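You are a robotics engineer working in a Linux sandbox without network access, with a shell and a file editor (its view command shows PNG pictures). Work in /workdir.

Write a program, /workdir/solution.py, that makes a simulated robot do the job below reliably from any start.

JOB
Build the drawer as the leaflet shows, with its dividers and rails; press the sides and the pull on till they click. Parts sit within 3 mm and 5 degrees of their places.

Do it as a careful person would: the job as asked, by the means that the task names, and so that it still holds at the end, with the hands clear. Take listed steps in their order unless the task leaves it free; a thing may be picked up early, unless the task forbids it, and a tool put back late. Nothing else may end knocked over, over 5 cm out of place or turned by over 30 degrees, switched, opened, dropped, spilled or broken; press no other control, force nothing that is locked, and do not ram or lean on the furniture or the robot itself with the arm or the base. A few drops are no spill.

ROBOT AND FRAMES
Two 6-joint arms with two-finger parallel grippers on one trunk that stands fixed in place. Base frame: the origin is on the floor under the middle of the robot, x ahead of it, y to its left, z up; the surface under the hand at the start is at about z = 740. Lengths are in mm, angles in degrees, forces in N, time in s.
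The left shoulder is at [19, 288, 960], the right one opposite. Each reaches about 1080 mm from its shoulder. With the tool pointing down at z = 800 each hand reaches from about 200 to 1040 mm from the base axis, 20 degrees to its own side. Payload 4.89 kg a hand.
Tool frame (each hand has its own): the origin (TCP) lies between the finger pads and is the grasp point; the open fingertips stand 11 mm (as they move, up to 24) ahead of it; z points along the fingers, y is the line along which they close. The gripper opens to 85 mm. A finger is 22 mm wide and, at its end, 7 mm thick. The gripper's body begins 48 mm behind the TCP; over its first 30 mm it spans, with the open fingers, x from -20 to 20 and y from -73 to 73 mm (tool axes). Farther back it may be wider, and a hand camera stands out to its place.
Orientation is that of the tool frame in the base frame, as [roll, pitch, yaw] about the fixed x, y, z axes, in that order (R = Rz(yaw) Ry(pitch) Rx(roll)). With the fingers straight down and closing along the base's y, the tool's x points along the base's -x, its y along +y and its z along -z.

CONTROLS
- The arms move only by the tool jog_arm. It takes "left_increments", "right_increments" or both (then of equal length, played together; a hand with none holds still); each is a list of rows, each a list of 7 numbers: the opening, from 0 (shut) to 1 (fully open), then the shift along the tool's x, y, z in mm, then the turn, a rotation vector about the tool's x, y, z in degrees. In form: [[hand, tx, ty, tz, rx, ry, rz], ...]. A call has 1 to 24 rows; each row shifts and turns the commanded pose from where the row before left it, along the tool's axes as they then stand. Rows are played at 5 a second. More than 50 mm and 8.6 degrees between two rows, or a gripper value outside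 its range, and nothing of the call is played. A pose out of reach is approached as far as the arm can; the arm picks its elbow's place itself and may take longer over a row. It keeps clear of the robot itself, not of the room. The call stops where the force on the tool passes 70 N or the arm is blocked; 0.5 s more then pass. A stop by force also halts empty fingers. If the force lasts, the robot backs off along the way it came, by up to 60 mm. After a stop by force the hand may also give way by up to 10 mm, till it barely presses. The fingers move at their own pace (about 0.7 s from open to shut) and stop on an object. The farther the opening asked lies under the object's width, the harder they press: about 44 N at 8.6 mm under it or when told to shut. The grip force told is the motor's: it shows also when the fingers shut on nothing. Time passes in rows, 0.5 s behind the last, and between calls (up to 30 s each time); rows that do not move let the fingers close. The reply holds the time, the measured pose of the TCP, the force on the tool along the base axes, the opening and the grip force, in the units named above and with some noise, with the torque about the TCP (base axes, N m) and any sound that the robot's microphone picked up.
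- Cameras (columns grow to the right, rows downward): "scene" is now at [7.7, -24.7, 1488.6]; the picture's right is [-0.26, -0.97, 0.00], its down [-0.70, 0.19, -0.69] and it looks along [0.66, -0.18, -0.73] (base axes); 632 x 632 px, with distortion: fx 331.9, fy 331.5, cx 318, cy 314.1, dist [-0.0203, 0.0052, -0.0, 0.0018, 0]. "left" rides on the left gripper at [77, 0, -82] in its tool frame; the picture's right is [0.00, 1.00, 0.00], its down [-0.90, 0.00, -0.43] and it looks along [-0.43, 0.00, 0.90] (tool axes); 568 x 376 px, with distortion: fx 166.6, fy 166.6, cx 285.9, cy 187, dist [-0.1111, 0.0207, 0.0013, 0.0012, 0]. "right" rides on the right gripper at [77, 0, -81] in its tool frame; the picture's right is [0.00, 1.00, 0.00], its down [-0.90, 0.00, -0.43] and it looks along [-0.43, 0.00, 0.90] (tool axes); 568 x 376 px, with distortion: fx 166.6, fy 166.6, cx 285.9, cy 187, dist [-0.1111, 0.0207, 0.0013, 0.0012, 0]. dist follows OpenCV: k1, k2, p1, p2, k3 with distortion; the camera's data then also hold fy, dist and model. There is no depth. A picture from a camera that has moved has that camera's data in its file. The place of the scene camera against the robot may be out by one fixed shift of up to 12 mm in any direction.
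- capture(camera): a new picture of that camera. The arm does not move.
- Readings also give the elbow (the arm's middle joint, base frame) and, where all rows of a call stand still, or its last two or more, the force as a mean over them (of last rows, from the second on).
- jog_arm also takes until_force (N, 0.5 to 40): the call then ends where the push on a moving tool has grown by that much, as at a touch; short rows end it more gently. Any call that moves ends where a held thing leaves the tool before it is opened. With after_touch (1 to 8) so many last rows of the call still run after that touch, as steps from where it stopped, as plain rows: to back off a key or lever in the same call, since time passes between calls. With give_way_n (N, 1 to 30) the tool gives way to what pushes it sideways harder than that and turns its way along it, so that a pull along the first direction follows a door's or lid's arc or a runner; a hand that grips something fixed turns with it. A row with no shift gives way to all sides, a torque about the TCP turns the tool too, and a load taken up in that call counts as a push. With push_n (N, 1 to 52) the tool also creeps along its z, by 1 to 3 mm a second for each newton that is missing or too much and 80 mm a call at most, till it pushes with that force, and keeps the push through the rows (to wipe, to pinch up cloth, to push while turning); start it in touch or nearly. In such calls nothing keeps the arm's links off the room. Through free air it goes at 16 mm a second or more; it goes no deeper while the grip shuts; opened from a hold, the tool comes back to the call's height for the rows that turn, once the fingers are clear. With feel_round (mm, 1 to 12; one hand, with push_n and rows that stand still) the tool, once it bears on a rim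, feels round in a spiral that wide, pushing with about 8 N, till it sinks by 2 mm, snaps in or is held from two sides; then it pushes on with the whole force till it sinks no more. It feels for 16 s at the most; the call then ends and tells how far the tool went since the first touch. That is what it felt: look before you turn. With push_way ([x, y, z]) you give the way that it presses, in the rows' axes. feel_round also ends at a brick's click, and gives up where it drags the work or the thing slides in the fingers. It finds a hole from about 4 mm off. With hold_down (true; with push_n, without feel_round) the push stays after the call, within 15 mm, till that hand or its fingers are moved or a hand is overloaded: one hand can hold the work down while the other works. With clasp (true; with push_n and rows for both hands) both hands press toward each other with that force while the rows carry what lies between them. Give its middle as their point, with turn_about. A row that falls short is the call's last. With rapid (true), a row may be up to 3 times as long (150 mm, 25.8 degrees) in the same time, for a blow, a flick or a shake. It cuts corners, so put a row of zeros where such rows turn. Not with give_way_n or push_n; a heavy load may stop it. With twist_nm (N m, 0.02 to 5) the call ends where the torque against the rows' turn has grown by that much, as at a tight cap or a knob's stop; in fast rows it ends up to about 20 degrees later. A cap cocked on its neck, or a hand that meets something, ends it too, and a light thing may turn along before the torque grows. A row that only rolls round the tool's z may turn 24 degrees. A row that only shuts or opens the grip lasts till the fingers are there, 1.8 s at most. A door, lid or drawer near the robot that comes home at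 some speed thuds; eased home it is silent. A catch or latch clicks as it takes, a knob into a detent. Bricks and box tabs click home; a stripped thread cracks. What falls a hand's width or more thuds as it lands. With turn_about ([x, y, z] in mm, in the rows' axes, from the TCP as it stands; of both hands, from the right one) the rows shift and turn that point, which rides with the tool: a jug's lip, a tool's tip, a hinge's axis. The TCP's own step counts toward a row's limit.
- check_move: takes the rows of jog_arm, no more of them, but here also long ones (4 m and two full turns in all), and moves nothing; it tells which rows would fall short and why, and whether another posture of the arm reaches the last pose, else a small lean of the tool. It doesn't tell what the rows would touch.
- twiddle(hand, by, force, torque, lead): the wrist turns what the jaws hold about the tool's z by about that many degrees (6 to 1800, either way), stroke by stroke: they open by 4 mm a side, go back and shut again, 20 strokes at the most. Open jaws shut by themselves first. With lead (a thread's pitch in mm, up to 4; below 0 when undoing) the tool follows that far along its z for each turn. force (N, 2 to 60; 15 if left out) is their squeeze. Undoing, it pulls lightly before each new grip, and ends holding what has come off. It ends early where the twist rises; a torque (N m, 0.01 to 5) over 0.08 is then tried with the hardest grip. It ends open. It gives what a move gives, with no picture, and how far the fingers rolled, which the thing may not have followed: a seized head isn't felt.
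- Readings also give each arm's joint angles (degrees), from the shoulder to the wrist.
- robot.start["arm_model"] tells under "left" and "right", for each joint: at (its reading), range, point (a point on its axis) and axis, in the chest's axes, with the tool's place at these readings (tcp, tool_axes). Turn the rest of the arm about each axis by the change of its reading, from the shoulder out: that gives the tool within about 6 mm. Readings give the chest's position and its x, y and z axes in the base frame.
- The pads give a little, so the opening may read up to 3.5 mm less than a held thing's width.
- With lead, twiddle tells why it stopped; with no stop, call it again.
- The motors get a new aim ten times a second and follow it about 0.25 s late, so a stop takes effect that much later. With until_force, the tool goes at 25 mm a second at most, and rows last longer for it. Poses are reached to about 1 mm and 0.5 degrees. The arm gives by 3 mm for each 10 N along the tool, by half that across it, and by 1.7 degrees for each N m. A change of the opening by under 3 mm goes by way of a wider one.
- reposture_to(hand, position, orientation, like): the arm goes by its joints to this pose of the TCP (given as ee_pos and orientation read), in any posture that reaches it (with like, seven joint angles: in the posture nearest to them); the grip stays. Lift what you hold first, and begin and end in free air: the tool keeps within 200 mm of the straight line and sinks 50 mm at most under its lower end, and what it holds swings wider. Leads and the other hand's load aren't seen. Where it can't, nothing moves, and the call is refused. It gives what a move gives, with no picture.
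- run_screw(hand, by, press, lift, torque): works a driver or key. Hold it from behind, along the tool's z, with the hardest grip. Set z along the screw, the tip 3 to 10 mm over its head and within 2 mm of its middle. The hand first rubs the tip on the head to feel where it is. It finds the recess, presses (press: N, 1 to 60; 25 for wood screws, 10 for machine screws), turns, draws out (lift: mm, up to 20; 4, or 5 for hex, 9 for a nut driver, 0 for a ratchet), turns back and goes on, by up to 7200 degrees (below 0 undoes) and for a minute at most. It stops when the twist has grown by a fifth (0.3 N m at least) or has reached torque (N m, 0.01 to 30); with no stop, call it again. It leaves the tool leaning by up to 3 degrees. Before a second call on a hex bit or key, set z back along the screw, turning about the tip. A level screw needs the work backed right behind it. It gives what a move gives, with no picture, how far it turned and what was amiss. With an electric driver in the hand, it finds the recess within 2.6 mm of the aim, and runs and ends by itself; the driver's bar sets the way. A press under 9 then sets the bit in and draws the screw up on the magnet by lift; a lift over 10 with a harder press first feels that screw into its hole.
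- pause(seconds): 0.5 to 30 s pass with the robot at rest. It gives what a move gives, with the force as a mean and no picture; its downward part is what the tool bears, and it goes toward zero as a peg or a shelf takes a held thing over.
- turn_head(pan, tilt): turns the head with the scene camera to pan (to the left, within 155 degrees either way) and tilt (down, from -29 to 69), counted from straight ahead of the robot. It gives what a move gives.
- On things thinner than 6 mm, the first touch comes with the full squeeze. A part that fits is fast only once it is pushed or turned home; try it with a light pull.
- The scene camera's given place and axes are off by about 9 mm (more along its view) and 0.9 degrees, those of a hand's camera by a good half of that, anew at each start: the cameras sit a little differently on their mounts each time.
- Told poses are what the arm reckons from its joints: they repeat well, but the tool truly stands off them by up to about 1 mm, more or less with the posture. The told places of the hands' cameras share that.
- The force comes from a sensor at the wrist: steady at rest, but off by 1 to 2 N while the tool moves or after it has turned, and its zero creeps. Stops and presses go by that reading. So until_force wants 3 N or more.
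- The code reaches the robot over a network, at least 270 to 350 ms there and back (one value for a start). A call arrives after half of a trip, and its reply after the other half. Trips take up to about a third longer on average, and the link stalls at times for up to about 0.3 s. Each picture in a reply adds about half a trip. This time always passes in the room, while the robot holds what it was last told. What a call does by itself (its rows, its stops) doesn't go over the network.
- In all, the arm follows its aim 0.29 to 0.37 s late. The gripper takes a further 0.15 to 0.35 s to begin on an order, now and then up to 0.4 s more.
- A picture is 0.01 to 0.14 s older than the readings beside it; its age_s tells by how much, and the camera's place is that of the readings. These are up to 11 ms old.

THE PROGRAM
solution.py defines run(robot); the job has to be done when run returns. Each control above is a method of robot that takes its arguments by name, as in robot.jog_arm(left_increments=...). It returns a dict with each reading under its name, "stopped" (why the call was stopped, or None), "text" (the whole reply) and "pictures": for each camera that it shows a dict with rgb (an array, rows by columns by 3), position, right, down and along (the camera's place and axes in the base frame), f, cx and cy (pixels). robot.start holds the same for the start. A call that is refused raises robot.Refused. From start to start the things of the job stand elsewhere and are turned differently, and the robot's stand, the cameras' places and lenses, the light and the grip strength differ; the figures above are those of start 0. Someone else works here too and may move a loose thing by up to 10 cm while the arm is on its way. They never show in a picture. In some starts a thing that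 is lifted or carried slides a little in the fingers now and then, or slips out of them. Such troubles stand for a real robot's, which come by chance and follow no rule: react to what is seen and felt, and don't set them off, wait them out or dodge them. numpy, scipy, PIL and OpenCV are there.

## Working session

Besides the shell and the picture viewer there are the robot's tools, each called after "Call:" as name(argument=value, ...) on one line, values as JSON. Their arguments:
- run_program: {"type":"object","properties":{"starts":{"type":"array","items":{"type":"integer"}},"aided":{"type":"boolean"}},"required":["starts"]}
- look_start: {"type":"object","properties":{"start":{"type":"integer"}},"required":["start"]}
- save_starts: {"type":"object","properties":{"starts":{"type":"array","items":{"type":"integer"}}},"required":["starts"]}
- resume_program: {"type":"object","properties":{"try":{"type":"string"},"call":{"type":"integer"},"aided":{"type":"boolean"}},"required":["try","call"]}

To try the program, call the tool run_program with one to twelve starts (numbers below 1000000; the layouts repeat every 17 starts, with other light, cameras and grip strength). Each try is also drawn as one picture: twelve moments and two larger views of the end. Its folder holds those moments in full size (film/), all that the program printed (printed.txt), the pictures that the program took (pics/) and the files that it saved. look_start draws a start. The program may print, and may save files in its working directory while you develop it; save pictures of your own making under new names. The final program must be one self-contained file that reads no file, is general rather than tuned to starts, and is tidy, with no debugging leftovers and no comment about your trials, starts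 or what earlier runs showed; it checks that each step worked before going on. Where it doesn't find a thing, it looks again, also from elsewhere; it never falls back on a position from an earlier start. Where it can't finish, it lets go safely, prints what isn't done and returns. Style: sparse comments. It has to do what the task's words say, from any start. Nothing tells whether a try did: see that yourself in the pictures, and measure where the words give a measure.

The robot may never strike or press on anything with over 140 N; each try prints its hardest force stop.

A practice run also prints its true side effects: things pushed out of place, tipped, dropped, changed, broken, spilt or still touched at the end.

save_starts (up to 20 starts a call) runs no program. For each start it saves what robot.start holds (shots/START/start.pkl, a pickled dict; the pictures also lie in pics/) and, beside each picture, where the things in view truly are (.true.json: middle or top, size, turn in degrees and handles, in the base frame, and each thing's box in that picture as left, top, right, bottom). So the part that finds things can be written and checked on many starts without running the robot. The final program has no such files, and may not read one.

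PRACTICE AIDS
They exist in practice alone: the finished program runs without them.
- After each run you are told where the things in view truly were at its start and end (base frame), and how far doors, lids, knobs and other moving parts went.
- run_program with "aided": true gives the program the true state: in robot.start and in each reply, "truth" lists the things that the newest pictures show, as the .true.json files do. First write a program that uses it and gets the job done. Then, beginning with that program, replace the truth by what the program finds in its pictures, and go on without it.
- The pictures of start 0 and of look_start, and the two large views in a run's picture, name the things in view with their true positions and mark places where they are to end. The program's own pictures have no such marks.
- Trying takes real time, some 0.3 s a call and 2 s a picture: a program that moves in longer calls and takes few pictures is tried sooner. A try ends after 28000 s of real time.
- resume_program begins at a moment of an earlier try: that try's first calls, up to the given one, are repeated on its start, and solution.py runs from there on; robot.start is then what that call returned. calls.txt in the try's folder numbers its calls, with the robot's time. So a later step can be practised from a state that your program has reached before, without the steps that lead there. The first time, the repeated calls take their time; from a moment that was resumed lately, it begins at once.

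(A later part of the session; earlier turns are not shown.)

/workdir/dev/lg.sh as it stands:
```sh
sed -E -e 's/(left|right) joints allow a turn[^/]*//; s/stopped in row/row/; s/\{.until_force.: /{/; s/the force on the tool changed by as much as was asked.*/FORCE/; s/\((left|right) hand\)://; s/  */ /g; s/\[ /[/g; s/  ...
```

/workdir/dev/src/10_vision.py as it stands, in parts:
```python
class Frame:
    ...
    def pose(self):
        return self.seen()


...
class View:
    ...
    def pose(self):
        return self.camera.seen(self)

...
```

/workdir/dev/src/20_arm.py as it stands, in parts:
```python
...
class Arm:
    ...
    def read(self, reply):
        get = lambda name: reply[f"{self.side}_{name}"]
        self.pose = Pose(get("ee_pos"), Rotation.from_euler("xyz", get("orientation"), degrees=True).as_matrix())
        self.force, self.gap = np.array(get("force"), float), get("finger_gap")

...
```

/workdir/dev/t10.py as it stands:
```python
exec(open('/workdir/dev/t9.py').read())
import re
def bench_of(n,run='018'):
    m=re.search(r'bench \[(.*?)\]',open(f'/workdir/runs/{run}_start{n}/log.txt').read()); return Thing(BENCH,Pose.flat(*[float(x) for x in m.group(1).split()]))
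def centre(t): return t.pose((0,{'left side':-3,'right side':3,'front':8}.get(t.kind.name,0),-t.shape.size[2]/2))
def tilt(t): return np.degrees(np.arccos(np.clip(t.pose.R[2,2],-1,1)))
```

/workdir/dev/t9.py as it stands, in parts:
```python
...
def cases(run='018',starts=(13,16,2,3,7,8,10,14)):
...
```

Call:
run_program(starts=[4,13,14,16,17,11], aided=true)

```text
start 4: the program ran to its end; ended at 1101 s after 382 calls; force stops 0; side effects: none; picture: runs/020_start4/film.png
truly, at the start (base frame, mm): drawer bottom middle [720.0, -177.0, 754.0], turned -9.0 degrees; drawer back middle [725.0, -544.0, 799.0], turned 13.0 degrees; drawer front middle [739.0, -605.0, 816.0], turned 13.0 degrees; cross divider middle [768.0, 86.0, 779.0], turned 2.0 degrees; long divider middle [764.0, 178.0, 779.0], turned 2.0 degrees; cross divider middle [766.0, 132.0, 779.0], turned 2.0 degrees; long divider middle [762.0, 224.0, 779.0], turned 2.0 degrees; gallery rail middle [953.0, 16.0, 749.0], turned 14.0 degrees; gallery rail middle [931.0, -412.0, 749.0], turned -7.0 degrees; left drawer side middle [770.0, 33.0, 786.0], turned -88.0 degrees; right drawer side middle [771.0, -375.0, 777.0], turned 103.0 degrees; edge pull middle [960.0, -215.0, 749.0], turned -96.0 degrees; board rack middle [766.0, 130.0, 753.0], turned -88.0 degrees; board rack middle [726.0, -548.0, 753.0], turned -77.0 degrees
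truly, at the end (base frame, mm): drawer bottom middle [719.0, -177.0, 754.0], turned -9.0 degrees; drawer back middle [637.0, -365.0, 746.0], turned -13.0 degrees; drawer front middle [739.0, -604.0, 816.0], turned 13.0 degrees; cross divider middle [767.0, 86.0, 779.0], turned 2.0 degrees; long divider middle [764.0, 178.0, 779.0], turned 2.0 degrees; cross divider middle [766.0, 132.0, 779.0], turned 2.0 degrees; long divider middle [762.0, 224.0, 779.0], turned 2.0 degrees; gallery rail middle [953.0, 16.0, 749.0], turned 14.0 degrees; gallery rail middle [931.0, -412.0, 749.0], turned -7.0 degrees; left drawer side middle [595.0, -157.0, 794.0], turned -9.0 degrees; right drawer side middle [842.0, -196.0, 794.0], turned -9.0 degrees; edge pull middle [960.0, -215.0, 749.0], turned -96.0 degrees
the bottom is not where it was seen
the right side slipped out of the fingers
CHAOS put back
the back slipped out of the fingers
the back slipped out of the fingers
no back is seen where a hand can take it
no back is seen where a hand can take it
no back is seen where a hand can take it
no back is seen where a hand can take it
no back is seen where a hand can take it
no back is seen where a hand can take it
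no back is seen where a hand can take it
the back does not get into its place
Not done: back, cross divider, cross divider, long divider, long divider, front, rail, rail, pull

start 13: the program ran to its end; ended at 2519 s after 991 calls; force stops 0; side effects: none; picture: runs/020_start13/film.png
truly, at the start (base frame, mm): drawer bottom middle [658.0, -121.0, 754.0], turned -94.0 degrees; drawer back middle [699.0, -373.0, 799.0], turned -6.0 degrees; drawer front middle [693.0, -435.0, 816.0], turned -6.0 degrees; cross divider middle [652.0, 129.0, 779.0], turned -7.0 degrees; long divider middle [664.0, 221.0, 779.0], turned -7.0 degrees; cross divider middle [658.0, 175.0, 779.0], turned -7.0 degrees; long divider middle [670.0, 266.0, 779.0], turned -7.0 degrees; gallery rail middle [878.0, 80.0, 749.0], turned 2.0 degrees; gallery rail middle [882.0, -355.0, 749.0], turned -2.0 degrees; left drawer side middle [666.0, 350.0, 777.0], turned -95.0 degrees; right drawer side middle [705.0, -309.0, 786.0], turned -96.0 degrees; edge pull middle [841.0, -125.0, 749.0], turned -98.0 degrees; board rack middle [699.0, -377.0, 753.0], turned -96.0 degrees; board rack middle [658.0, 173.0, 753.0], turned -97.0 degrees
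truly, at the end (base frame, mm): drawer bottom middle [658.0, -122.0, 754.0], turned -94.0 degrees; drawer back middle [770.0, -131.0, 806.0], turned -94.0 degrees; drawer front middle [531.0, -113.0, 808.0], turned -94.0 degrees; cross divider middle [607.0, -118.0, 786.0], turned -94.0 degrees; long divider middle [652.0, -81.0, 786.0], turned -4.0 degrees; cross divider middle [691.0, -124.0, 786.0], turned -94.0 degrees; long divider middle [646.0, -161.0, 786.0], turned 176.0 degrees; gallery rail middle [643.0, -222.0, 851.0], turned 86.0 degrees; gallery rail middle [659.0, -22.0, 851.0], turned 86.0 degrees; left drawer side middle [667.0, 3.0, 794.0], turned -94.0 degrees; right drawer side middle [648.0, -246.0, 794.0], turned -94.0 degrees; edge pull middle [812.0, -120.0, 749.0], turned -94.0 degrees
the bottom is not where it was seen
the right side slipped out of the fingers
CHAOS put back
CHAOS put back
the cross divider slipped out of the fingers
the cross divider slipped out of the fingers
the long divider slipped out of the fingers
CHAOS put back
the bottom is not where it was seen
the rail slipped out of the fingers
the rail is not where it was seen
CHAOS put back
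the pull slipped out of the fingers
no pull is seen where a hand can take it
the pull did not get between the fingers
no pull is seen where a hand can take it
no pull is seen where a hand can take it
no pull is seen where a hand can take it
no pull is seen where a hand can take it
no pull is seen where a hand can take it
no pull is seen where a hand can take it
no pull is seen where a hand can take it
the pull does not get into its place
Not done: pull

start 14: the program ran to its end; ended at 1274 s after 433 calls; force stops 0; side effects: none; picture: runs/020_start14/film.png
truly, at the start (base frame, mm): drawer bottom middle [715.0, -144.0, 754.0], turned -89.0 degrees; drawer back middle [778.0, -454.0, 799.0], turned 12.0 degrees; drawer front middle [714.0, -627.0, 807.0], turned -4.0 degrees; cross divider middle [746.0, 97.0, 779.0], turned 0.0 degrees; long divider middle [746.0, 189.0, 779.0], turned 0.0 degrees; cross divider middle [746.0, 143.0, 779.0], turned 0.0 degrees; long divider middle [746.0, 235.0, 779.0], turned 0.0 degrees; gallery rail middle [920.0, 52.0, 749.0], turned 2.0 degrees; gallery rail middle [922.0, -401.0, 749.0], turned -1.0 degrees; left drawer side middle [760.0, 336.0, 777.0], turned 83.0 degrees; right drawer side middle [764.0, -390.0, 786.0], turned -78.0 degrees; edge pull middle [905.0, -167.0, 749.0], turned 95.0 degrees; board rack middle [746.0, 141.0, 753.0], turned -90.0 degrees
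truly, at the end (base frame, mm): drawer bottom middle [714.0, -145.0, 754.0], turned -88.0 degrees; drawer back middle [778.0, -454.0, 799.0], turned 12.0 degrees; drawer front middle [714.0, -627.0, 807.0], turned -4.0 degrees; cross divider middle [746.0, 97.0, 779.0], turned 0.0 degrees; long divider middle [746.0, 189.0, 779.0], turned 0.0 degrees; cross divider middle [746.0, 143.0, 779.0], turned 0.0 degrees; long divider middle [746.0, 232.0, 779.0], turned 0.0 degrees; gallery rail middle [920.0, 52.0, 749.0], turned 2.0 degrees; gallery rail middle [922.0, -401.0, 749.0], turned -1.0 degrees; left drawer side middle [711.0, -20.0, 794.0], turned -88.0 degrees; right drawer side middle [660.0, 268.0, 777.0], turned -91.0 degrees; edge pull middle [905.0, -167.0, 749.0], turned 95.0 degrees
CHAOS put back
the right side slipped out of the fingers
no right side is seen where a hand can take it
the right side does not go in
no right side is seen where a hand can take it
the right side does not go in
no right side is seen where a hand can take it
no right side is seen where a hand can take it
no right side is seen where a hand can take it
no right side is seen where a hand can take it
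no right side is seen where a hand can take it
the right side does not get into its place
Not done: right side, back, cross divider, cross divider, long divider, long divider, front, rail, rail, pull

start 16: the program ran to its end; ended at 2973 s after 1109 calls; force stops 0; side effects: none; picture: runs/020_start16/film.png
truly, at the start (base frame, mm): drawer bottom middle [681.0, -213.0, 754.0], turned -85.0 degrees; drawer back middle [679.0, -507.0, 799.0], turned -12.0 degrees; drawer front middle [666.0, -567.0, 816.0], turned -12.0 degrees; cross divider middle [643.0, 91.0, 779.0], turned -6.0 degrees; long divider middle [653.0, 182.0, 779.0], turned -6.0 degrees; cross divider middle [648.0, 136.0, 779.0], turned -6.0 degrees; long divider middle [658.0, 228.0, 779.0], turned -6.0 degrees; gallery rail middle [867.0, -31.0, 749.0], turned 3.0 degrees; gallery rail middle [887.0, -512.0, 749.0], turned 175.0 degrees; left drawer side middle [638.0, 38.0, 786.0], turned -96.0 degrees; right drawer side middle [726.0, -687.0, 777.0], turned 106.0 degrees; edge pull middle [902.0, -269.0, 749.0], turned -104.0 degrees; board rack middle [678.0, -510.0, 753.0], turned -102.0 degrees; board rack middle [648.0, 134.0, 753.0], turned -96.0 degrees; drawer leaflet middle [1064.0, -252.0, 873.0], turned -87.0 degrees
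truly, at the end (base frame, mm): drawer bottom middle [678.0, -210.0, 754.0], turned -86.0 degrees; drawer back middle [790.0, -202.0, 806.0], turned -86.0 degrees; drawer front middle [551.0, -219.0, 808.0], turned -86.0 degrees; cross divider middle [627.0, -214.0, 786.0], turned -86.0 degrees; long divider middle [671.0, -250.0, 786.0], turned 5.0 degrees; cross divider middle [710.0, -207.0, 786.0], turned -86.0 degrees; long divider middle [666.0, -171.0, 786.0], turned 4.0 degrees; gallery rail middle [664.0, -111.0, 851.0], turned -86.0 degrees; gallery rail middle [678.0, -310.0, 851.0], turned 94.0 degrees; left drawer side middle [669.0, -86.0, 794.0], turned -86.0 degrees; right drawer side middle [687.0, -335.0, 794.0], turned -86.0 degrees; edge pull middle [532.0, -221.0, 868.0], turned -86.0 degrees
the left side slipped out of the fingers
no right side is seen where a hand can take it
no right side is seen where a hand can take it
CHAOS put back
the right side does not go in
the right side does not go in
CHAOS put back
the cross divider slipped out of the fingers
no cross divider is seen where a hand can take it
the bottom is not where it was seen
the bottom is not where it was seen
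no long divider is seen where a hand can take it
the bottom is not where it was seen
CHAOS put back
the rail slipped out of the fingers
the rail is not where it was seen
CHAOS put back
the bottom is not where it was seen
The drawer is built.

start 17: the program ran to its end; ended at 2489 s after 948 calls; force stops 0; side effects: none; picture: runs/020_start17/film.png
truly, at the start (base frame, mm): drawer bottom middle [690.0, -221.0, 754.0], turned -86.0 degrees; drawer back middle [771.0, -534.0, 799.0], turned -5.0 degrees; drawer front middle [765.0, -596.0, 816.0], turned -5.0 degrees; cross divider middle [671.0, 37.0, 779.0], turned 11.0 degrees; long divider middle [653.0, 128.0, 779.0], turned 11.0 degrees; cross divider middle [662.0, 83.0, 779.0], turned 11.0 degrees; long divider middle [645.0, 173.0, 779.0], turned 11.0 degrees; gallery rail middle [873.0, -65.0, 749.0], turned 171.0 degrees; gallery rail middle [760.0, -407.0, 749.0], turned -91.0 degrees; left drawer side middle [681.0, -15.0, 786.0], turned -79.0 degrees; right drawer side middle [776.0, -469.0, 786.0], turned -95.0 degrees; edge pull middle [873.0, -273.0, 749.0], turned -92.0 degrees; board rack middle [663.0, 81.0, 753.0], turned -79.0 degrees
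truly, at the end (base frame, mm): drawer bottom middle [689.0, -222.0, 754.0], turned -86.0 degrees; drawer back middle [802.0, -213.0, 806.0], turned -86.0 degrees; drawer front middle [563.0, -230.0, 808.0], turned -86.0 degrees; cross divider middle [723.0, -219.0, 786.0], turned 94.0 degrees; long divider middle [684.0, -262.0, 786.0], turned 4.0 degrees; cross divider middle [639.0, -225.0, 786.0], turned 94.0 degrees; long divider middle [678.0, -182.0, 786.0], turned 4.0 degrees; gallery rail middle [676.0, -122.0, 851.0], turned -86.0 degrees; gallery rail middle [690.0, -322.0, 851.0], turned -86.0 degrees; left drawer side middle [681.0, -97.0, 794.0], turned -86.0 degrees; right drawer side middle [698.0, -347.0, 794.0], turned -86.0 degrees; edge pull middle [605.0, -247.0, 825.0], turned -101.0 degrees
the left side slipped out of the fingers
no left side is seen where a hand can take it
the bottom is not where it was seen
CHAOS put back
the bottom is not where it was seen
the cross divider slipped out of the fingers
the long divider slipped out of the fingers
no long divider is seen where a hand can take it
the long divider slipped out of the fingers
CHAOS put back
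the rail slipped out of the fingers
the rail slipped out of the fingers
the pull slipped out of the fingers
no pull is seen where a hand can take it
no pull is seen where a hand can take it
no pull is seen where a hand can take it
no pull is seen where a hand can take it
no pull is seen where a hand can take it
no pull is seen where a hand can take it
no pull is seen where a hand can take it
no pull is seen where a hand can take it
no pull is seen where a hand can take it
the pull does not get into its place
Not done: pull

start 11: the program ran to its end; ended at 2409 s after 892 calls; force stops 0; side effects: none; picture: runs/020_start11/film.png
truly, at the start (base frame, mm): drawer bottom middle [726.0, 348.0, 754.0], turned 35.0 degrees; drawer back middle [932.0, 194.0, 799.0], turned 44.0 degrees; drawer front middle [975.0, 149.0, 816.0], turned 44.0 degrees; cross divider middle [516.0, 531.0, 779.0], turned 48.0 degrees; long divider middle [448.0, 592.0, 779.0], turned 48.0 degrees; cross divider middle [482.0, 562.0, 779.0], turned 48.0 degrees; long divider middle [414.0, 623.0, 779.0], turned 48.0 degrees; gallery rail middle [701.0, 665.0, 749.0], turned 44.0 degrees; gallery rail middle [1022.0, 366.0, 749.0], turned 41.0 degrees; left drawer side middle [556.0, 495.0, 786.0], turned -42.0 degrees; right drawer side middle [887.0, 240.0, 786.0], turned -46.0 degrees; edge pull middle [872.0, 505.0, 749.0], turned -45.0 degrees; board rack middle [484.0, 560.0, 753.0], turned -42.0 degrees
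truly, at the end (base frame, mm): drawer bottom middle [725.0, 346.0, 754.0], turned 35.0 degrees; drawer back middle [661.0, 439.0, 806.0], turned 34.0 degrees; drawer front middle [797.0, 241.0, 808.0], turned 35.0 degrees; cross divider middle [754.0, 304.0, 786.0], turned 34.0 degrees; long divider middle [697.0, 316.0, 786.0], turned 125.0 degrees; cross divider middle [706.0, 373.0, 786.0], turned 34.0 degrees; long divider middle [763.0, 361.0, 786.0], turned 125.0 degrees; gallery rail middle [720.0, 617.0, 745.0], turned -128.0 degrees; gallery rail middle [646.0, 284.0, 851.0], turned 35.0 degrees; left drawer side middle [622.0, 275.0, 794.0], turned 35.0 degrees; right drawer side middle [828.0, 417.0, 794.0], turned 35.0 degrees; edge pull middle [872.0, 505.0, 749.0], turned -45.0 degrees; board rack middle [483.0, 561.0, 753.0], turned -42.0 degrees
CHAOS put back
the right side slipped out of the fingers
CHAOS put back
CHAOS put back
the long divider slipped out of the fingers
no long divider is seen where a hand can take it
the long divider slipped out of the fingers
CHAOS put back
no front is seen where a hand can take it
the rail slipped out of the fingers
the left arm does not get to [966. 465. 834.]
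no rail is seen where a hand can take it
no rail is seen where a hand can take it
no rail is seen where a hand can take it
the rail is not where it was seen
no rail is seen where a hand can take it
no rail is seen where a hand can take it
no rail is seen where a hand can take it
no rail is seen where a hand can take it
the rail is not where it was seen
no rail is seen where a hand can take it
no rail is seen where a hand can take it
the rail does not get into its place
Not done: rail, pull
```

```bash
cd /workdir; cat > dev/lg2.sh <<'E'
sh /workdir/dev/lg.sh $1 900 | grep -v "^ line\|^ insert\|FORCE$\|^set \|^capture\|^calib\|^overview\|^take TROUBLE\|^take_stock\|^work\|^build\|^set_in\|^ sits True" | sed -E 's/array//g; s/\.([],])/\1/g; s/\. / /g; s/, \([46], [^)]*\)//g; s/[()]//g; s/the commanded pose.*//; s/ divider/D/g; s/ T \[[^]]*\]//; s/ like .*//' | cut -c1-${2:-220}
E
echo 4; sh dev/lg2.sh 020_start4 | sed -n '/STEP back/,$p' | head -14; echo 14; sh dev/lg2.sh 020_start14 | sed -n '/STEP right/,$p' | head -24;  echo 13; sh dev/lg2.sh 020_start13 | sed -n '/STEP pull/,$p' | head -16; echo 17; sh dev/lg2.sh 020_start17 | sed -n '/STEP pull/,$p' | head -12
```

```text
4
STEP back call 177
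 there #72 [724.1 -543.3 849 13.3] [0.62 0.76]
 there #73 [724.1 -543.5 849 13.3] [0.63 0.75 0.78]
take back None right grip [-20 0 -8] 0.0, [0, 0] gap 32.0 12.0 held [20.16 0 8.59 0 0 0] F [-0.2 0 -2.8] call 186 28s
put back [-0.8 0.5 0.9 -0 -0.1 0.1] [723.2 -543.2 849.9 13.4]
search #84 [[723, -542, 849, 0, 0, 13], [723.1, -542.4, 799]] TRUE [[725.0, -543.0, 799.0], 13.0, 0, [749.0, 849.0]] 44s
 there #85 [723.7 -542.4 849 13.2] [0.72 0.76]
 there #86 [723.6 -542.4 849 13.2] [0.72 0.76 0.77]
take back None right grip [-20 0 -8] 0.0, [0, 0] gap 32.0 12.0 held [19.41 0 8.2 0 -0 0] F [0 0 -2.1] call 224 40s
 jog 225 r 16 {} [706.3 -173 1022.8] F [0.3 -0.1 1.3] gap 0.0 / heard: thud / row 16 the held thing left the tool; 
search #92 [[722, -305, 834, -23, 2, -11], [718.5, -324.3, 787.7]] TRUE [[720.0, -325.0, 788.0], -11.0, 23, [740.0, 836.0]] 39s
 there #93 [722.4 -305.1 833.5 -11.2] [0.77 0.74]
 there #94 [722.3 -305.1 833.6 -11.2] [0.76 0.74 0.77]
take back None right grip [-20 0 -8] 0.0, [0, 0] gap 32.0 12.0 held [20.18 0 7.98 0 -0.17 0] F [0.3 0.1 -2.1] call 246 39s
14
STEP right side call 121
 there #49 [765.5 -393.3 824 11.9] [0.54 0.53]
 there #50 [765.8 -393.1 824 12] [0.5 0.58 0.67]
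CHAOS row 7
take right side None right grip [0 0 -8] 0.0, [0, 0] gap 34.0 14.1 held [-0.65 0 8.3 0 0.1 0] F [-0.1 -0.3 -3.1] call 132 38s
search #56 [[755, -330, 750, -116, -12, 8], [762.5, -362.9, 766.3]] TRUE [[761.0, -364.0, 764.0], 102.0, 116, [739.0, 790.0]] 63s
survey front [714 -636 874 -5]; back [778 -454 849 12]; crossD [747 96 809 180]; crossD [746 142 809 180]; longD [746 188 809 180]; longD [746 234 809 180]; pull [906 -168 759 -84]; rail [920 50 758 92]; rail [922 -401 7
 there #65 [769.4 -396.2 783 -168.1] [0.54 0.62]
 there #66 [769.3 -395.7 782.2 -168] [0.57 0.57 0.58]
take right side None right grip [23.31 -13.35 -37.5] -164.00000000000003, [-24.81, 86.51] gap 85 74.8 held [18.31 -37.5 -19.39 16.83 -118.64 118.6] F [0.1 0 -3.3] call 174 40s
 locate #67 [-18.7 -37 18.6 88.7 12.4 -12.4] s 0.72 0.47 F [0.1 -0.7 -0.4] [0.9 -1.4 -1.5]
 locate #69 [-18.7 -37 18.7 88.7 12.4 -12.4] s 0.72 0.43 F [1.1 -0.2 -0.4] [1.3 -1.8 -1.7]
hand over right to left [-13.31 0 -8.46] 0.0, [16, 0] held [12.17 0 5 0 16.12 0] F [-0.2 0.2 0] call 188 56s
insert TROUBLE the right side does not go in
put back None [660 263.8 817.8 -0.8]
search #97 [[660, 264, 740, 1, 180, 1], [660.4, 264.2, 777.5]] TRUE [[660.0, 268.0, 777.0], -91.0, 180, [740.0, 815.0]] 70s
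survey front [714 -636 874 -5]; back [778 -455 849 12]; crossD [746 96 809 180]; crossD [746 142 809 180]; longD [746 188 809 180]; longD [747 227 809 180]; pull [906 -168 759 96]; rail [922 -402 758 89]; rail [920 50 75
 there #106 [662.2 264.2 815 -0.7] [0.56 0.49]
 there #107 [662 264.6 815 -0.6] [0.55 0.48 0.39]
take right side None right grip [-1.67 0 -2.12] 0.0, [8, 0] gap 30.0 14.1 held [2.29 0 1.2 0 7.8 0] F [-0.3 0.2 -2.8] call 285 50s
insert TROUBLE the right side does not go in
put back [2.3 0.4 -0 -0.3 1.3 -0.3] [664.3 265 815 -0.9]
search #134 [[659, 263, 740, -1, -180, 1], [659.4, 263.9, 777.5]] TRUE [[660.0, 268.0, 777.0], -91.0, 180, [740.0, 815.0]] 57s
survey front [714 -636 874 -5]; back [778 -454 849 12]; crossD [746 96 809 180]; crossD [746 142 809 180]; longD [746 188 809 180]; longD [746 228 809 180]; pull [906 -168 759 96]; rail [923 -402 758 89]; rail [920 51 75
13
STEP pull call 804
 there #312 [840.1 -125.2 759 81.6] [0.72 0.53]
 there #313 [840.1 -125.3 759 81.5] [0.71 0.53 0.39]
CHAOS row 3
take pull None right grip [0 -1.67 10.23] 0.0, [0, 8] gap 66.0 60.4 held [1.75 1.27 -11.65 -7.7 -0.01 -0] F [0.4 -0.1 -0.1] call 814 28s
search #319 [[655, -218, 815, -71, 2, -5], [654.5, -227.1, 812.5]] TRUE [[831.0, -122.0, 749.0], -98.0, 0, [740.0, 759.0]] 36s
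survey pull [831 -122 759 -97] 42s
 there #328 [830.8 -121.7 759 -97.8] [0.51 0.74]
 there #329 [831 -121.9 759 -97.9] [0.5 0.73 0.45]
 jog 855 r 7 {} [834.7 -123 782.4] F [-1 -0.6 1.6] gap 0.0 / row 2 the held thing left the tool; 
search #335 [[812, -119, 759, 0, 0, -94], [811.6, -119 , 749.5]] TRUE [[812.0, -120.0, 749.0], -94.0, 0, [740.0, 759.0]] 30s
survey pull [811 -120 759 -94] 43s
survey pull [811 -120 759 87] 48s
survey pull [811 -120 759 -94] 46s
survey pull [811 -120 759 86] 46s
survey pull [812 -119 759 -94] 48s
17
STEP pull call 745
 there #295 [873.4 -275.8 759 -92.8] [0.63 0.32]
 there #296 [873.6 -276.1 759 -92.7] [0.61 0.33 0.23]
CHAOS row 12
take pull None right grip [-1.67 1.65 11.53] -179.43967935533155, [8.03, -7.95] gap 59.0 47.6 held [-1.85 1.31 -12.17 -12.61 12.36 178.57] F [0.3 -0.4 -0.4] call 754 23s
 jog 755 r 12 {} [597.2 -225.1 948.7] F [0.7 0.3 -0.2] gap 0.0 / heard: thud
search #302 [] TRUE [[605.0, -247.0, 825.0], -101.0, 180, [816.0, 835.0]] 32s
survey 73s
survey 62s
survey 64s
survey 60s
survey pull [743 -288 759 4] 61s
```

```bash
cd /workdir; cat dev/t9.py | head -40; cat dev/t12.py; cat dev/e2.py; for r in runs/01[4569]_* runs/020_*; do n=$(grep -c "^take .* grip" $r/log.txt); s=$(grep -c "slipped out" $r/printed.txt 2>/dev/null); c=$(grep -c "CHAOS row" $r/log.txt); echo -n "$(basename $r):$n/$s/$c "; done
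```

```text
exec(open('/workdir/dev/ld.py').read())
def cases(run='018',starts=(13,16,2,3,7,8,10,14)):
    for n in starts:
        arms,V=shots(run,n)
        for m,d in enumerate(pickle.load(open(f'/workdir/runs/{run}_start{n}/drops.pkl','rb'))):
            a,b=d['shots']; W=V[a:b]; nm=NAMES[d['kind']]
            pre=[x for v in V[:a] for x in (v.raw['truth'] or [])]
            now={tuple(x['centre']):x for v in W for x in v.raw['truth'] if x['name']==nm}
            before={tuple(x['centre']) for v in V[a-3:a] for x in v.raw['truth'] if x['name']==nm and np.linalg.norm(np.array(x['centre'])[:2]-d['origin'][0][:2])>15}
            L=[x for c,x in now.items() if not any(np.linalg.norm(np.array(c)-o)<3 for o in before)] or list(now.values())
            x=min(L,key=lambda x:np.linalg.norm(np.array(x['centre'])[:2]-d['at'][0][:2])) if L else None
            yield n,m,d,W,x
exec(open('/workdir/dev/t10.py').read())
OUT=[]
for n,m,d,W,x in cases(starts=eval(sys.argv[1])):
    if not x or x['centre'][2]<700: continue
    t0=time.time(); kind=KINDS[d['kind']]; K=things_at(W[0]); spot=Pose((*d['at'][0][:2],740),bench_of(n).pose.R)
    t=stray(kind,W,spot,(230,230),K,d['grey'],[Pose(*d['at'])])
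    e=np.linalg.norm(centre(t)-x['centre']) if t else 999
    OUT.append((n,m,t and (t.pose.p,t.pose.R)))
    if e>4 or abs(tilt(t)-x['tilt'])>5: print(n,m,kind.name,'tilt',x['tilt'],t and 'got %d err %.0f s%.2f'%(tilt(t),e,support(W,t,K)),'%.0fs'%(time.time()-t0),flush=True)
pickle.dump(OUT,open('/tmp/s%s.pkl'%sys.argv[2],'wb')); print(len(OUT),'cases')

def work(j):
    j.overview(); j.survey(first=True); rng=np.random.default_rng(int(abs(j.drawer.pose.p[0])*100)); DATA=[]
    for step in LEAFLET:
        try:
            things=[t for t in j.loose if t.kind is step.kind]
            hold=plan(step,things,j.arms,j.drawer,j.standing)
            if not hold: continue
            arm,thing=hold.arm,hold.thing
            j.loose.remove(thing); j.loose.append(thing)
            try: j.take(hold)
            except Trouble: j.loose.remove(thing); j.let_go(); continue
            seat=j.drawer.pose*hold.place*thing.local.inv(); height=max(j.height(thing.shape.size[2]+15),875+thing.shape.size[2]+40 if rng.random()<.5 else 0)
            goal=arm.leaned(seat.raised(height-seat.p[2])); poses=arm.route([arm.leaned(arm.aim.raised(height-arm.aim.p[2])),goal],40)
            k=int(rng.integers(0,6)) if rng.random()<.6 else int(rng.integers(0,len(poses))); k=min(k,len(poses)-1,17)
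            rows=[];here=arm.aim; poses=(poses+[poses[-1]]*6)[:k+6]
            for i,p in enumerate(poses):
                s=here.inv()*p; here=p; rows.append([float(v) for v in (0 if i<k else (hold.width+8)/85,*np.clip(s.p,-48,48),*turn_of(s.R))])
            arm.hold=None; at=poses[min(k+1,len(poses)-1)]*thing.local
            arm.call('jog_arm',**{arm.side+'_increments':rows}); arm.aim=arm.pose
            thing.local,thing.parent=at,None
            j.loose.remove(thing)
            spot=Pose((*at.p[:2],TABLE),j.bench.pose.R); yaw=j.bench.pose.yaw-90; arm.opening=1.0; n0=len(SHOTS)
            for eye in ((-150,-60,290),(-130,150,300),(0,40,350),(130,150,300),(150,-60,290)): arm.look_from(spot(eye),yaw)
            note('DROP',thing.kind.name,k,at.p.round(),n0,_true(thing))
            DATA.append(dict(kind=thing.kind.name,k=k,at=pr(at),origin=pr(hold.origin),shots=(n0,len(SHOTS)),grey=j.grey)); pickle.dump(DATA,open('drops.pkl','wb'))
        except Trouble as e:
            note('skip',e)
            for a in j.arms: a.hold=None; a.aim=a.pose
            j.loose=[t for t in j.loose if t.parent is None]
Job.work=work
014_start0:8/0/0 014_start1:5/0/0 014_start11:8/0/0 014_start3:8/0/0 014_start4:3/0/0 014_start5:3/0/0 014_start6:1/0/0 014_start7:10/0/0 014_start8:3/0/0 014_start9:11/0/0 015_start1:1/0/0 015_start11:12/0/0 015_start4:4/0/0 015_start5:6/0/0 015_start8:11/0/0 015_start9:11/0/0 016_start10:11/0/0 016_start12:11/1/0 016_start13:0/0/0 016_start14:11/0/0 016_start15:11/0/0 016_start16:1/0/0 016_start17:9/0/0 016_start20:11/0/0 016_start23:12/0/0 016_start24:12/0/0 016_start4:3/2/0 016_start9:11/0/0 019_start2:13/4/0 020_start11:17/4/4 020_start13:22/6/5 020_start14:5/1/1 020_start16:24/3/3 020_start17:21/7/7 020_start4:7/3/1 
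```

```bash
cd /workdir; cat dev/t10.py | head -20; for r in runs/01[45]_*; do grep -l "left the tool" $r/log.txt; done; cat > /tmp/p3.py <<'E'
exec(open('/workdir/dev/t9.py').read())
for n,m,d,W,x in cases():
    if d['kind'] in('back','front','pull') and x:
        print(n,d['kind'],'k',d['k'],'from',d['at'][0].round(),'->',x['centre'],'yaw',x['yaw'],'tilt',x['tilt'],x['foot_top_z'])
E
python3 /tmp/p3.py; sh dev/lg2.sh 020_start4 | sed -n '/STEP back/,$p' | sed -n '15,18p'; echo 16;  sh dev/lg2.sh 020_start16 200 | grep -v "^ there\|^ locate\|^STEP\|^CHAOS" | head -44
```

```text
exec(open('/workdir/dev/t9.py').read())
import re
def bench_of(n,run='018'):
    m=re.search(r'bench \[(.*?)\]',open(f'/workdir/runs/{run}_start{n}/log.txt').read()); return Thing(BENCH,Pose.flat(*[float(x) for x in m.group(1).split()]))
def centre(t): return t.pose((0,{'left side':-3,'right side':3,'front':8}.get(t.kind.name,0),-t.shape.size[2]/2))
def tilt(t): return np.degrees(np.arccos(np.clip(t.pose.R[2,2],-1,1)))
runs/015_start1/log.txt
runs/015_start4/log.txt
runs/015_start5/log.txt
13 back k 2 from [ 699. -372. 1030.] -> [697.0, -373.0, 799.0] yaw -5.0 tilt 0 [749.0, 849.0]
13 front k 3 from [ 637. -333.  941.] -> [662.0, -467.0, 778.0] yaw -7.0 tilt 107 [740.0, 816.0]
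13 pull k 2 from [ 802. -124.  925.] -> [847.0, -116.0, 749.0] yaw -47.0 tilt 180 [740.0, 759.0]
16 back k 4 from [ 703. -447. 1031.] -> [786.0, -451.0, 772.0] yaw -31.0 tilt 92 [757.0, 787.0]
16 front k 3 from [ 653. -540. 1057.] -> [662.0, -565.0, 816.0] yaw -13.0 tilt 0 [749.0, 883.0]
16 pull k 3 from [ 792. -257.  867.] -> [829.0, -267.0, 757.0] yaw -92.0 tilt 22 [740.0, 775.0]
2 front k 2 from [ 694. -594. 1031.] -> [670.0, -609.0, 825.0] yaw -15.0 tilt 9 [742.0, 908.0]
2 pull k 5 from [ 833. -160.  927.] -> [856.0, -179.0, 749.0] yaw -83.0 tilt 0 [740.0, 759.0]
3 back k 5 from [ 722. -371. 1031.] -> [727.0, -436.0, 783.0] yaw 6.0 tilt 64 [751.0, 815.0]
3 front k 4 from [ 646. -359.  941.] -> [664.0, -381.0, 818.0] yaw -10.0 tilt 59 [767.0, 868.0]
3 pull k 8 from [ 776. -152.  926.] -> [747.0, -200.0, 775.0] yaw -24.0 tilt 152 [756.0, 795.0]
7 back k 4 from [ 740. -433. 1022.] -> [695.0, -478.0, 801.0] yaw 0.0 tilt 40 [759.0, 843.0]
7 front k 5 from [ 783. -567. 1058.] -> [784.0, -677.0, 757.0] yaw 2.0 tilt 90 [740.0, 773.0]
7 pull k 3 from [ 902. -169.  925.] -> [972.0, -155.0, 763.0] yaw -96.0 tilt 90 [740.0, 786.0]
8 back k 7 from [ 796. -448. 1024.] -> [737.0, -399.0, 810.0] yaw -25.0 tilt 15 [756.0, 865.0]
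8 front k 1 from [ 724. -755. 1024.] -> [727.0, -751.0, 807.0] yaw -19.0 tilt 0 [740.0, 874.0]
8 pull k 1 from [ 874. -287.  808.] -> [977.0, -311.0, 749.0] yaw -99.0 tilt 180 [740.0, 759.0]
10 back k 9 from [ 597. -325. 1024.] -> [371.0, -443.0, 6.0] yaw -9.0 tilt 90 [0.0, 12.0]
10 front k 1 from [ 668. -683. 1024.] -> [670.0, -689.0, 807.0] yaw -155.0 tilt 0 [740.0, 874.0]
10 pull k 1 from [ 872. -163.  807.] -> [875.0, -162.0, 749.0] yaw -99.0 tilt 0 [740.0, 759.0]
14 back k 5 from [ 794. -389. 1022.] -> [808.0, -455.0, 773.0] yaw -9.0 tilt 90 [767.0, 779.0]
14 front k 5 from [ 704. -592. 1058.] -> [709.0, -599.0, 807.0] yaw 11.0 tilt 0 [740.0, 874.0]
14 pull k 1 from [ 905. -167.  927.] -> [839.0, -181.0, 765.0] yaw 105.0 tilt 180 [756.0, 775.0]
 jog 247 r 10 {} [702.3 -259.9 1023.2] F [0.4 -1.9 -0.9] gap 0.0 / row 7 the held thing left the tool; 
search #100 [[624, -413, 746, 90, -11, -11], [635.9, -364.7, 746]] TRUE [[637.0, -365.0, 746.0], -13.0, 90, [740.0, 752.0]] 41s
survey front [740 -611 883 13]; crossD [767 86 809 -178]; crossD [766 132 809 -178]; longD [762 224 809 -178]; longD [764 178 809 -178]; pull [959 -214 759 -96]; rail [929 -412 758 -97]; rail [952 17 758 104]; back [624 
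survey front [740 -612 883 13]; crossD [767 86 809 -178]; crossD [765 132 809 -178]; longD [763 178 809 -178]; longD [762 224 809 -178]; pull [959 -215 759 84]; rail [929 -412 758 -97]; rail [952 16 758 104]; back [624 -
16
survey front [664 -576 883 -12]; back [678 -507 849 -12]; left side [638 40 824 -6]; right side [724 -685 815 -164]; crossD [643 90 809 174]; crossD [648 136 809 174]; longD [653 182 809 174]; longD [
take left side None right grip [0 0 -8] 0.0, [0, 0] gap 34.0 14.0 held [0.54 0 7.71 0 -0.4 0] F [0.1 -0.4 -3.1] call 55 46s
 jog 56 r 10 {} [673.4 -135.6 998.8] F [0.2 0.8 0.5] gap 0.0 / heard: thud
search #29 [[652, -27, 815, 0, -0, -1], [652.1, -27.3, 777.5]] TRUE [[653.0, -30.0, 777.0], -91.0, 0, [740.0, 815.0]] 43s
take left side None right grip [0 0 -8] 0.0, [0, 0] gap 34.0 14.0 held [0.42 0 8.6 0 0.1 0] F [0.1 -0.1 -3.1] call 77 46s
survey front [623 -566 883 167]; back [679 -507 849 -12]; right side [724 -685 815 -164]; crossD [643 90 809 174]; crossD [648 136 809 174]; longD [658 228 809 174]; longD [653 182 809 174]; pull [901
survey back [678 -507 849 -12]; right side [724 -685 815 -164]; crossD [648 136 809 174]; crossD [643 90 809 174]; longD [658 228 809 174]; longD [653 182 809 174]; pull [901 -269 759 76]; rail [866 -
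take right side None right grip [-6.36 0 -9.82] 0.0, [32, 0] gap 34.0 14.0 held [12.43 0 4.2 0 31.7 0] F [-0.5 -0.6 -3.6] call 150 57s
put back [2.3 -0.7 -1 -0.2 0.5 -0.5] [721.2 -685.4 814 -164.6]
search #72 [[722, -687, 815, 0, -0, -164], [722.2, -686.7, 777.5]] TRUE [[724.0, -689.0, 777.0], 106.0, 0, [740.0, 815.0]] 44s
take right side None right grip [-6.36 0 -9.82] 0.0, [32, 0] gap 34.0 14.0 held [13 0 5 0 31.8 0] F [-0.5 -0.7 -3.3] call 191 40s
insert TROUBLE the right side does not go in
put back [0.6 0.1 -2.7 -0.1 -5.7 -0.8] [721.4 -687.4 812.3 -164.7]
search #93 [[720, -689, 815, 0, -0, -164], [719.7, -688.9, 777.5]] TRUE [[722.0, -691.0, 777.0], 106.0, 0, [740.0, 815.0]] 42s
take right side None right grip [-6.36 0 -9.82] 0.0, [32, 0] gap 34.0 14.0 held [13.06 0 4.26 0 31.8 0] F [1 0 -3.3] call 248 42s
insert TROUBLE the right side does not go in
put back [3.7 -1.8 -1.5 -0.2 2.8 -0.6] [715.5 -688.5 813.5 -164.4]
search #122 [[718, -689, 815, 0, -0, -164], [717.7, -689.4, 777.5]] TRUE [[720.0, -691.0, 777.0], 106.0, 0, [740.0, 815.0]] 60s
take right side None right grip [-6.36 0 -9.82] 0.0, [32, 0] gap 34.0 14.0 held [12.79 0 3.53 0 32.2 0] F [1 -0.1 -3.4] call 327 44s
take back None right grip [-20 0 -8] 0.0, [0, 0] gap 32.0 11.9 held [20.52 0 7.83 0 -0.1 0] F [-0.1 0.2 -1.5] call 370 23s
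put back [-0.5 1 0.2 0.1 -0.1 0.4] [678.4 -505.6 849.2 -11.9]
search #153 [[678, -506, 849, 0, -0, -12], [678.5, -506.5, 799]] TRUE [[679.0, -506.0, 799.0], -12.0, 0, [749.0, 849.0]] 71s
take back None right grip [-20 0 -8] 0.0, [0, 0] gap 32.0 11.9 held [21.05 0 9.04 0 -0.1 0] F [0.2 0.3 -2] call 408 42s
take crossD None right grip [20 0 -8] 180.0, [0, 0] gap 28.0 7.9 held [20.7 0 7.4 0.48 0 180] F [0.1 0.4 -1.4] call 441 26s
 jog 442 r 15 {} [659.9 -190.6 956.4] F [-3 -2.2 -2.6] gap 0.0 / heard: thud
search #175 [[648, 136, 809, -0, -0, 174], [648, 136, 779], [632, -26, 760, -11, -118, 112], [641 , 2.7, 760.7]] TRUE [[642.0, 3.0, 760.0], -17.0, 92, [740.0, 780.0], [648.0, 136.0, 779.0], -6.0, 0, [
take crossD None right grip [20 0 -8] 180.0, [0, 0] gap 28.0 7.9 held [20.54 0 8.96 0.16 0 180] F [-0.1 -0.8 -0.8] call 463 39s
survey front [663 -575 883 -13]; crossD [659 181 809 174]; longD [658 228 809 174]; pull [901 -269 759 -104]; rail [865 -32 758 93]; rail [886 -512 758 -95] 94s
take crossD None left grip [20 0 -8] 180.0, [0, 0] gap 28.0 7.9 held [19.78 0 7.1 0 -0 -180] F [0.1 0.1 -1.3] call 517 52s
put back [-0.6 -0.3 -0 0.3 0 0] [660.2 181.3 809 173.9]
relocate #206 [677.5 -210.4 756 -86] 50s
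search #211 [[633, -26, 759, -11, -117, 112], [641.7, 2.1, 760.1]] TRUE [[642.0, 3.0, 760.0], -17.0, 92, [740.0, 780.0], [710.0, -207.0, 786.0], -86.0, 0, [756.0, 816.0]] 76s
take crossD None left grip [30 -17.28 -30] 180.0, [0, 90] gap 80.0 60.1 held [30.06 -30 -17.47 0.19 -127.2 127.18] F [0 0.1 -1.4] call 560 47s
hand over left to right [-20 0 -8] 0.0, [0, 0] held [22.19 0 8.51 0 0.1 0] F [0.1 0.3 -0.5] call 573 46s
take longD None right grip [20 0 -8] 180.0, [0, 0] gap 28.0 7.9 held [20.23 0 7.41 0.47 -0 -180] F [0.4 0.7 -0.5] call 606 27s
put back [-0.7 0.9 -0.2 -0.3 0.1 -0] [658.1 226.7 808.8 173.8]
relocate #238 [677.3 -210.4 756 -85.9] 46s
search #243 [[658, 226, 809, -0, -0, 174], [658.3, 226.4, 779]] TRUE [[654.0, 181.0, 779.0], -6.0, 0, [749.0, 809.0], [659.0, 227.0, 779.0], -6.0, 0, [749.0, 809.0]] 71s
take longD None left grip [20 0 -8] 180.0, [0, 0] gap 28.0 7.9 held [19.29 0 8.07 0.16 0 180] F [0.1 -0.5 -1.5] call 648 35s
survey front [663 -575 883 -13]; longD [653 180 809 174]; pull [901 -269 759 76]; rail [865 -32 758 93]; rail [886 -513 758 -95] 78s
take longD None right grip [20 0 -8] 180.0, [0, 0] gap 28.0 7.9 held [20.09 0 8.77 0.31 -0 -180] F [0.7 -0.3 -1.1] call 710 44s
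put back [-0.2 -0.4 0.1 0.1 0.1 -0.1] [653.2 181 809.1 173.7]
relocate #278 [677.7 -210.4 756 -86] 45s
search #283 [[654, 180, 809, -0, -0, 174], [653.7, 180.4, 779]] TRUE [[654.0, 181.0, 779.0], -6.0, 0, [749.0, 809.0], [666.0, -171.0, 786.0], 4.0, 0, [756.0, 816.0]] 75s
```

```bash
cd /workdir; grep -h "^overview" runs/020_start16/log.txt; sh dev/lg.sh 020_start16 200 | sed -n '/STEP right/,/STEP back/p' | grep -v "^ there\|^survey\|^search\|^set_in\|^put" | sed -E 's/\.([],])/\1/g; s/\. / /g; s/ D \[[^]]*\]//' | sed -n '4,48p'; echo; sh dev/lg2.sh 020_start11 220 | grep -A14 "STEP front" | head -5;  sh dev/lg2.sh 020_start11 220 | tail -32 | head -14
```

```text
overview bench [ 831.9 -186.5  740.    89.3] bottom [ 676.8 -189.6  756.   -84.7] 10s
 line #65 s 0.57 0.66 0.32 0.46 held [12 -1.2 2.8] 32.5 off [-0.1 -0.8 20 -0.1 0.1 0.1] true dz 1.5 h 3/0.5
 jog 167 r 9 {8} [729.8 -684.1 805.1] F [-1.1 0 -0.8] T [0.13 -0.41 -0.01] gap 14.0 / row 8 FORCE
take right side None right grip [-6.36 0 -9.82] (0.0, ([32, 0])) gap 34.0 14.0 held [13 0 5 0 31.8 0] F [-0.5 -0.7 -3.3] call 191 40s
 line #76 s 0.57 0.67 0.29 0.51 held [12.4 -1.1 3.7] 32.5 off [-0.1 -1.7 39.5 0.1 0.5 -0.2] true dz 1.0 h 1/2.3
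 line #78 s 0.59 0.66 0.33 0.48 held [12.6 -1.2 3.3] 32.6 off [0.1 -0.8 20 0 0.6 -0.3] true dz 1.5 h 1/2.7
 line #80 s 0.58 0.65 0.27 0.46 held [12.3 -1.3 2] 33.1 off [1 -1.5 8.8 -0.2 -0.1 0.4] true dz 2.7 h 3/0.3
 jog 208 r 8 {10} [681.6 -341 827.6] F [0.4 -2.7 1.5] T [-0.13 -0.17 0.14] gap 14.0 / row 5 FORCE
 line #82 s 0.57 0.66 0.34 0.41 held [10.6 -0.9 3.5] 27.2 off [-3.6 -1.2 5.6 -0.4 -6.7 0.3] true dz 1.7 h 16/29.1
 jog 211 r 9 {15} [682.9 -340.6 827.9] F [1.4 -0.5 1.1] T [-0.13 0.14 0.06] gap 14.0 / row 7 FORCE
 line #84 s 0.56 0.67 0.27 0.46 held [10.2 -0.6 3.6] 27.1 off [-2.2 -0.9 5.5 -0.6 -2.9 0.4] true dz 2.0 h 16/12.4
 jog 214 r 9 {20} [683.3 -340.5 828] F [-0.4 -0.8 0] T [-0.06 -0.31 0.09] gap 14.0 / row 8 FORCE
 line #86 s 0.58 0.66 0.29 0.42 held [9.7 -0.5 4.1] 26.2 off [-2.5 -0.4 5.5 -0.6 -3 0.5] true dz 1.9 h 16/13.1
insert TROUBLE the right side does not go in
 jog 224 r 9 {8} [727.3 -686.1 803.5] F [-0.2 -0.1 -1.5] T [0.04 -0.13 0] gap 14.0 / row 9 FORCE
take right side None right grip [-6.36 0 -9.82] (0.0, ([32, 0])) gap 34.0 14.0 held [13.06 0 4.26 0 31.8 0] F [1 0 -3.3] call 248 42s
 line #97 s 0.56 0.65 0.28 0.47 held [12.6 -0.9 3] 32.5 off [-1.1 -1.1 40 -0.2 0.8 -0.4] true dz 1.5 h 1/3.6
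 line #99 s 0.58 0.64 0.30 0.48 held [12.6 -1.2 2.9] 32.6 off [0.3 -0.1 19.9 0.3 -0.1 -0] true dz 1.6 h 3/0.3
 jog 261 r 15 {14} [680.1 -340.9 832.3] F [1.1 0.2 -1.4] T [-0.02 -0.16 -0.02] gap 14.0 / row 15 FORCE
 line #101 s 0.58 0.64 0.21 0.42 held [13.5 -1 2.1] 33.9 off [-0.9 -1.2 10.5 -0.1 0.8 -0.1] true dz 1.1 h 0/3.4
 line #103 s 0.58 0.64 0.21 0.47 held [13.2 -1.3 2.2] 34.0 off [0.1 -0.4 21.5 0.1 0.2 -0.1] true dz 2.0 h 2/0.8
 line #105 s 0.58 0.65 0.20 0.43 held [14.1 -1.4 1.8] 35.5 off [1.8 -0.7 9.3 -0.7 0.5 0.5] true dz 1.2 h 5/2.0
 line #107 s 0.58 0.65 0.16 0.54 held [12.8 -1.3 1] 34.2 off [-1.4 -0.7 19.2 0.1 -1.6 0.2] true dz 2.3 h 9/6.8
 line #109 s 0.59 0.64 0.22 0.42 held [14 -0.9 1.4] 35.4 off [1.7 -0 10 -0.4 1.1 0.6] true dz 1.5 h 1/4.6
 line #111 s 0.60 0.65 0.18 0.49 held [14.1 -1.3 1.5] 35.1 off [0.4 0.3 21.2 -0.1 -0.5 -0.5] true dz 1.3 h 7/2.1
 line #113 s 0.58 0.66 0.20 0.48 held [13.7 -1.1 1] 35.6 off [1 -1.3 8.3 0 -0.4 1] true dz 2.2 h 5/1.7
 line #115 s 0.58 0.65 0.21 0.47 held [13.9 -1.4 2] 35.0 off [-0.1 -0.4 21.7 0.1 -0.6 0.2] true dz 1.8 h 8/2.5
insert TROUBLE the right side does not go in
 jog 303 r 9 {8} [725.9 -686.8 804.3] F [-1.1 0.4 -1] T [0.11 -0.25 0.09] gap 14.0 / row 9 FORCE
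take right side None right grip [-6.36 0 -9.82] (0.0, ([32, 0])) gap 34.0 14.0 held [12.79 0 3.53 0 32.2 0] F [1 -0.1 -3.4] call 327 44s
 line #126 s 0.55 0.64 0.30 0.44 held [12.5 -1 2.4] 32.8 off [-0.9 -1.3 40 0.1 0.5 -0.7] true dz 1.5 h 0/2.3
 line #128 s 0.56 0.64 0.26 0.48 held [12.4 -1.1 2] 32.8 off [0.2 -0.2 19.7 -0.1 0.1 -0.3] true dz 0.8 h 2/0.4
 jog 340 r 15 {14} [676 -338.5 832.8] F [-1 -0.1 4.2] T [-0.04 0.29 -0.01] gap 14.0 / row 15 FORCE
 line #130 s 0.59 0.64 0.18 0.45 held [12.2 -1.2 0.6] 33.5 off [-1.4 -1.1 9.4 0 -0 0.6] true dz 2.1 h 0/0.0
 line #132 s 0.58 0.64 0.19 0.50 held [11.5 -0.7 3.3] 34.3 off [-1.9 0.4 22.3 -0 0.8 0.3] true dz 1.2 h 0/3.6
 line #134 s 0.50 0.66 0.21 0.44 held [12.3 -0.6 3.6] 34.0 off [-0 1.4 4.8 0 -0.2 0.1] true dz -0.3 h 1/1.1
 jog 353 r 8 {10} [679 -338.2 820.8] F [-0.9 0.8 -2.2] T [0.05 -0.41 0.06] gap 14.0 / heard: snap / row 8 FORCE
 line #136 s 0.50 0.66 0.24 0.39 held [12.5 -0.7 3.5] 34.1 off [0.2 1.3 0.3 0.1 -0.1 0.1] true dz 0.2 h 0/0.5
 insert above seat -1.7 F [-0.9 0.8 -2.2] {'snap'} call 355
 sits True [0.4 1.6 0.5 0.3 0.1 0.3] s 0.60 0.44
set right side None call 361 126s
CHAOS back
STEP back call 361

STEP front call 527
 there #208 [980.4 143.5 883 43.7] [0.62 0.59]
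 there #209 [980.1 143.1 883 43.7] [0.6 0.59 0.57]
take front None left grip [-6.36 0 -9.82] 0.0, [32, 0] gap 38.0 18.0 held [9.74 0 4.78 0 31.8 0] F [0 0.5 -5.3] call 536 24s
put back [-0.9 1.5 -0.8 -0 0 0.2] [978.4 143.5 882.2 44]
 there #230 [980.6 143.6 883 43.7] [0.62 0.6 0.55]
take front None left grip [-6.36 0 -9.82] 0.0, [32, 0] gap 38.0 18.0 held [10.08 0 4.34 0 31.8 0] F [0.4 0.7 -5] call 596 45s
CHAOS drop
STEP rail call 627
 there #245 [701.7 665.3 758 133.9] [0.74 0.72]
 there #246 [701.4 665.4 758 133.8] [0.73 0.71 0.68]
CHAOS row 10
take rail None left grip [10 0 9] 180.0, [0, 0] gap 30.0 10.0 held [9.52 0 -9.82 0.16 0 180] F [-0.8 -0.4 -0.4] call 636 26s
search #252 [[1022, 366, 758, 0, 0, -49], [1021.9, 366.3, 749], [975, 362, 792, -29, -67, 117], [981 , 367.1, 787.7]] TRUE [[720.0, 617.0, 745.0], -128.0, 90, [740.0, 750.0], [1022.0, 366.0, 749.0], 41.0, 0, [740.0, 758.
 there #253 [983.9 371.1 787.1 131.7] [0.47 0.34]
 jog 654 l 13 {} [942.9 463.2 853.5] F [-0.4 -0.8 -0.4] gap 38.4 left hand out of reach, approached as far as the arm can: row 12 row 12: joint 3 at its end 1 is at the shoulder; short by 31.0 mm and 4.0 degrees / 
 jog 655 l 2 {} [943 463.4 851.6] F [0.7 -0.1 -0.6] gap 38.4 left hand out of reach, approached as far as the arm can: row 1 row 1: joint 3 at its end 1 is at the shoulder; short by 29.0 mm and 4.0 degrees / 
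 jog 656 l 2 {} [943.3 462.7 849.3] F [0.3 -0.5 -0.4] gap 38.4 left hand out of reach, approached as far as the arm can: row 1 row 1: joint 3 at its end 1 is at the shoulder; short by 28.0 mm and 4.0 degrees / 
survey pull [871 506 759 135]; rail [1022 365 758 -49] 45s
```

```bash
cd /workdir; cat > dev/st.py <<'E'
import glob,re,sys,collections
N={'left side':1,'right side':1,'back':1,'cross divider':1,'long divider':3,'front':2,'rail':2,'pull':1}
S=collections.defaultdict(list)
for r in sorted(sum((glob.glob('/workdir/runs/%s_*'%a) for a in sys.argv[1:]),[])):
    kind=None
    for l in open(r+'/log.txt'):
        m=re.match(r'take (.*?) None (\w+) grip \[(.*?)\] \((.*?), array\(\[(.*?)\]',l)
        if m: kind=m.group(1); lean=[round(float(x)) for x in m.group(5).split(',')]; n=0
        if l.startswith('hand over'): lean='H'
        if l.startswith('  line'): n+=1
        if l.startswith('  insert') or l.startswith('insert TROUBLE the'):
            extra=n-3-N[kind]; S[kind].append((extra,r.split('start')[1],lean,'T' if 'TROUBLE' in l else ''))
for k,v in S.items(): print(k,len(v),' '.join('%s:%d%s%s'%(s,e,t,'' if l==[0,0] else str(l).replace(' ','')) for e,s,l,t in v if e>0))
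E
python3 dev/st.py 016 019 020
```

```text
left side 18 
right side 20 14:6TH 14:6T[8,0] 16:2T[32,0] 16:6T[32,0] 16:2[32,0]
back 15 9:2
cross divider 28 15:2 24:1
long divider 28 13:2
front 14 10:2 24:6 2:4
rail 26 24:2
pull 12 14:2 23:2[24,0] 24:2[16,0]
```

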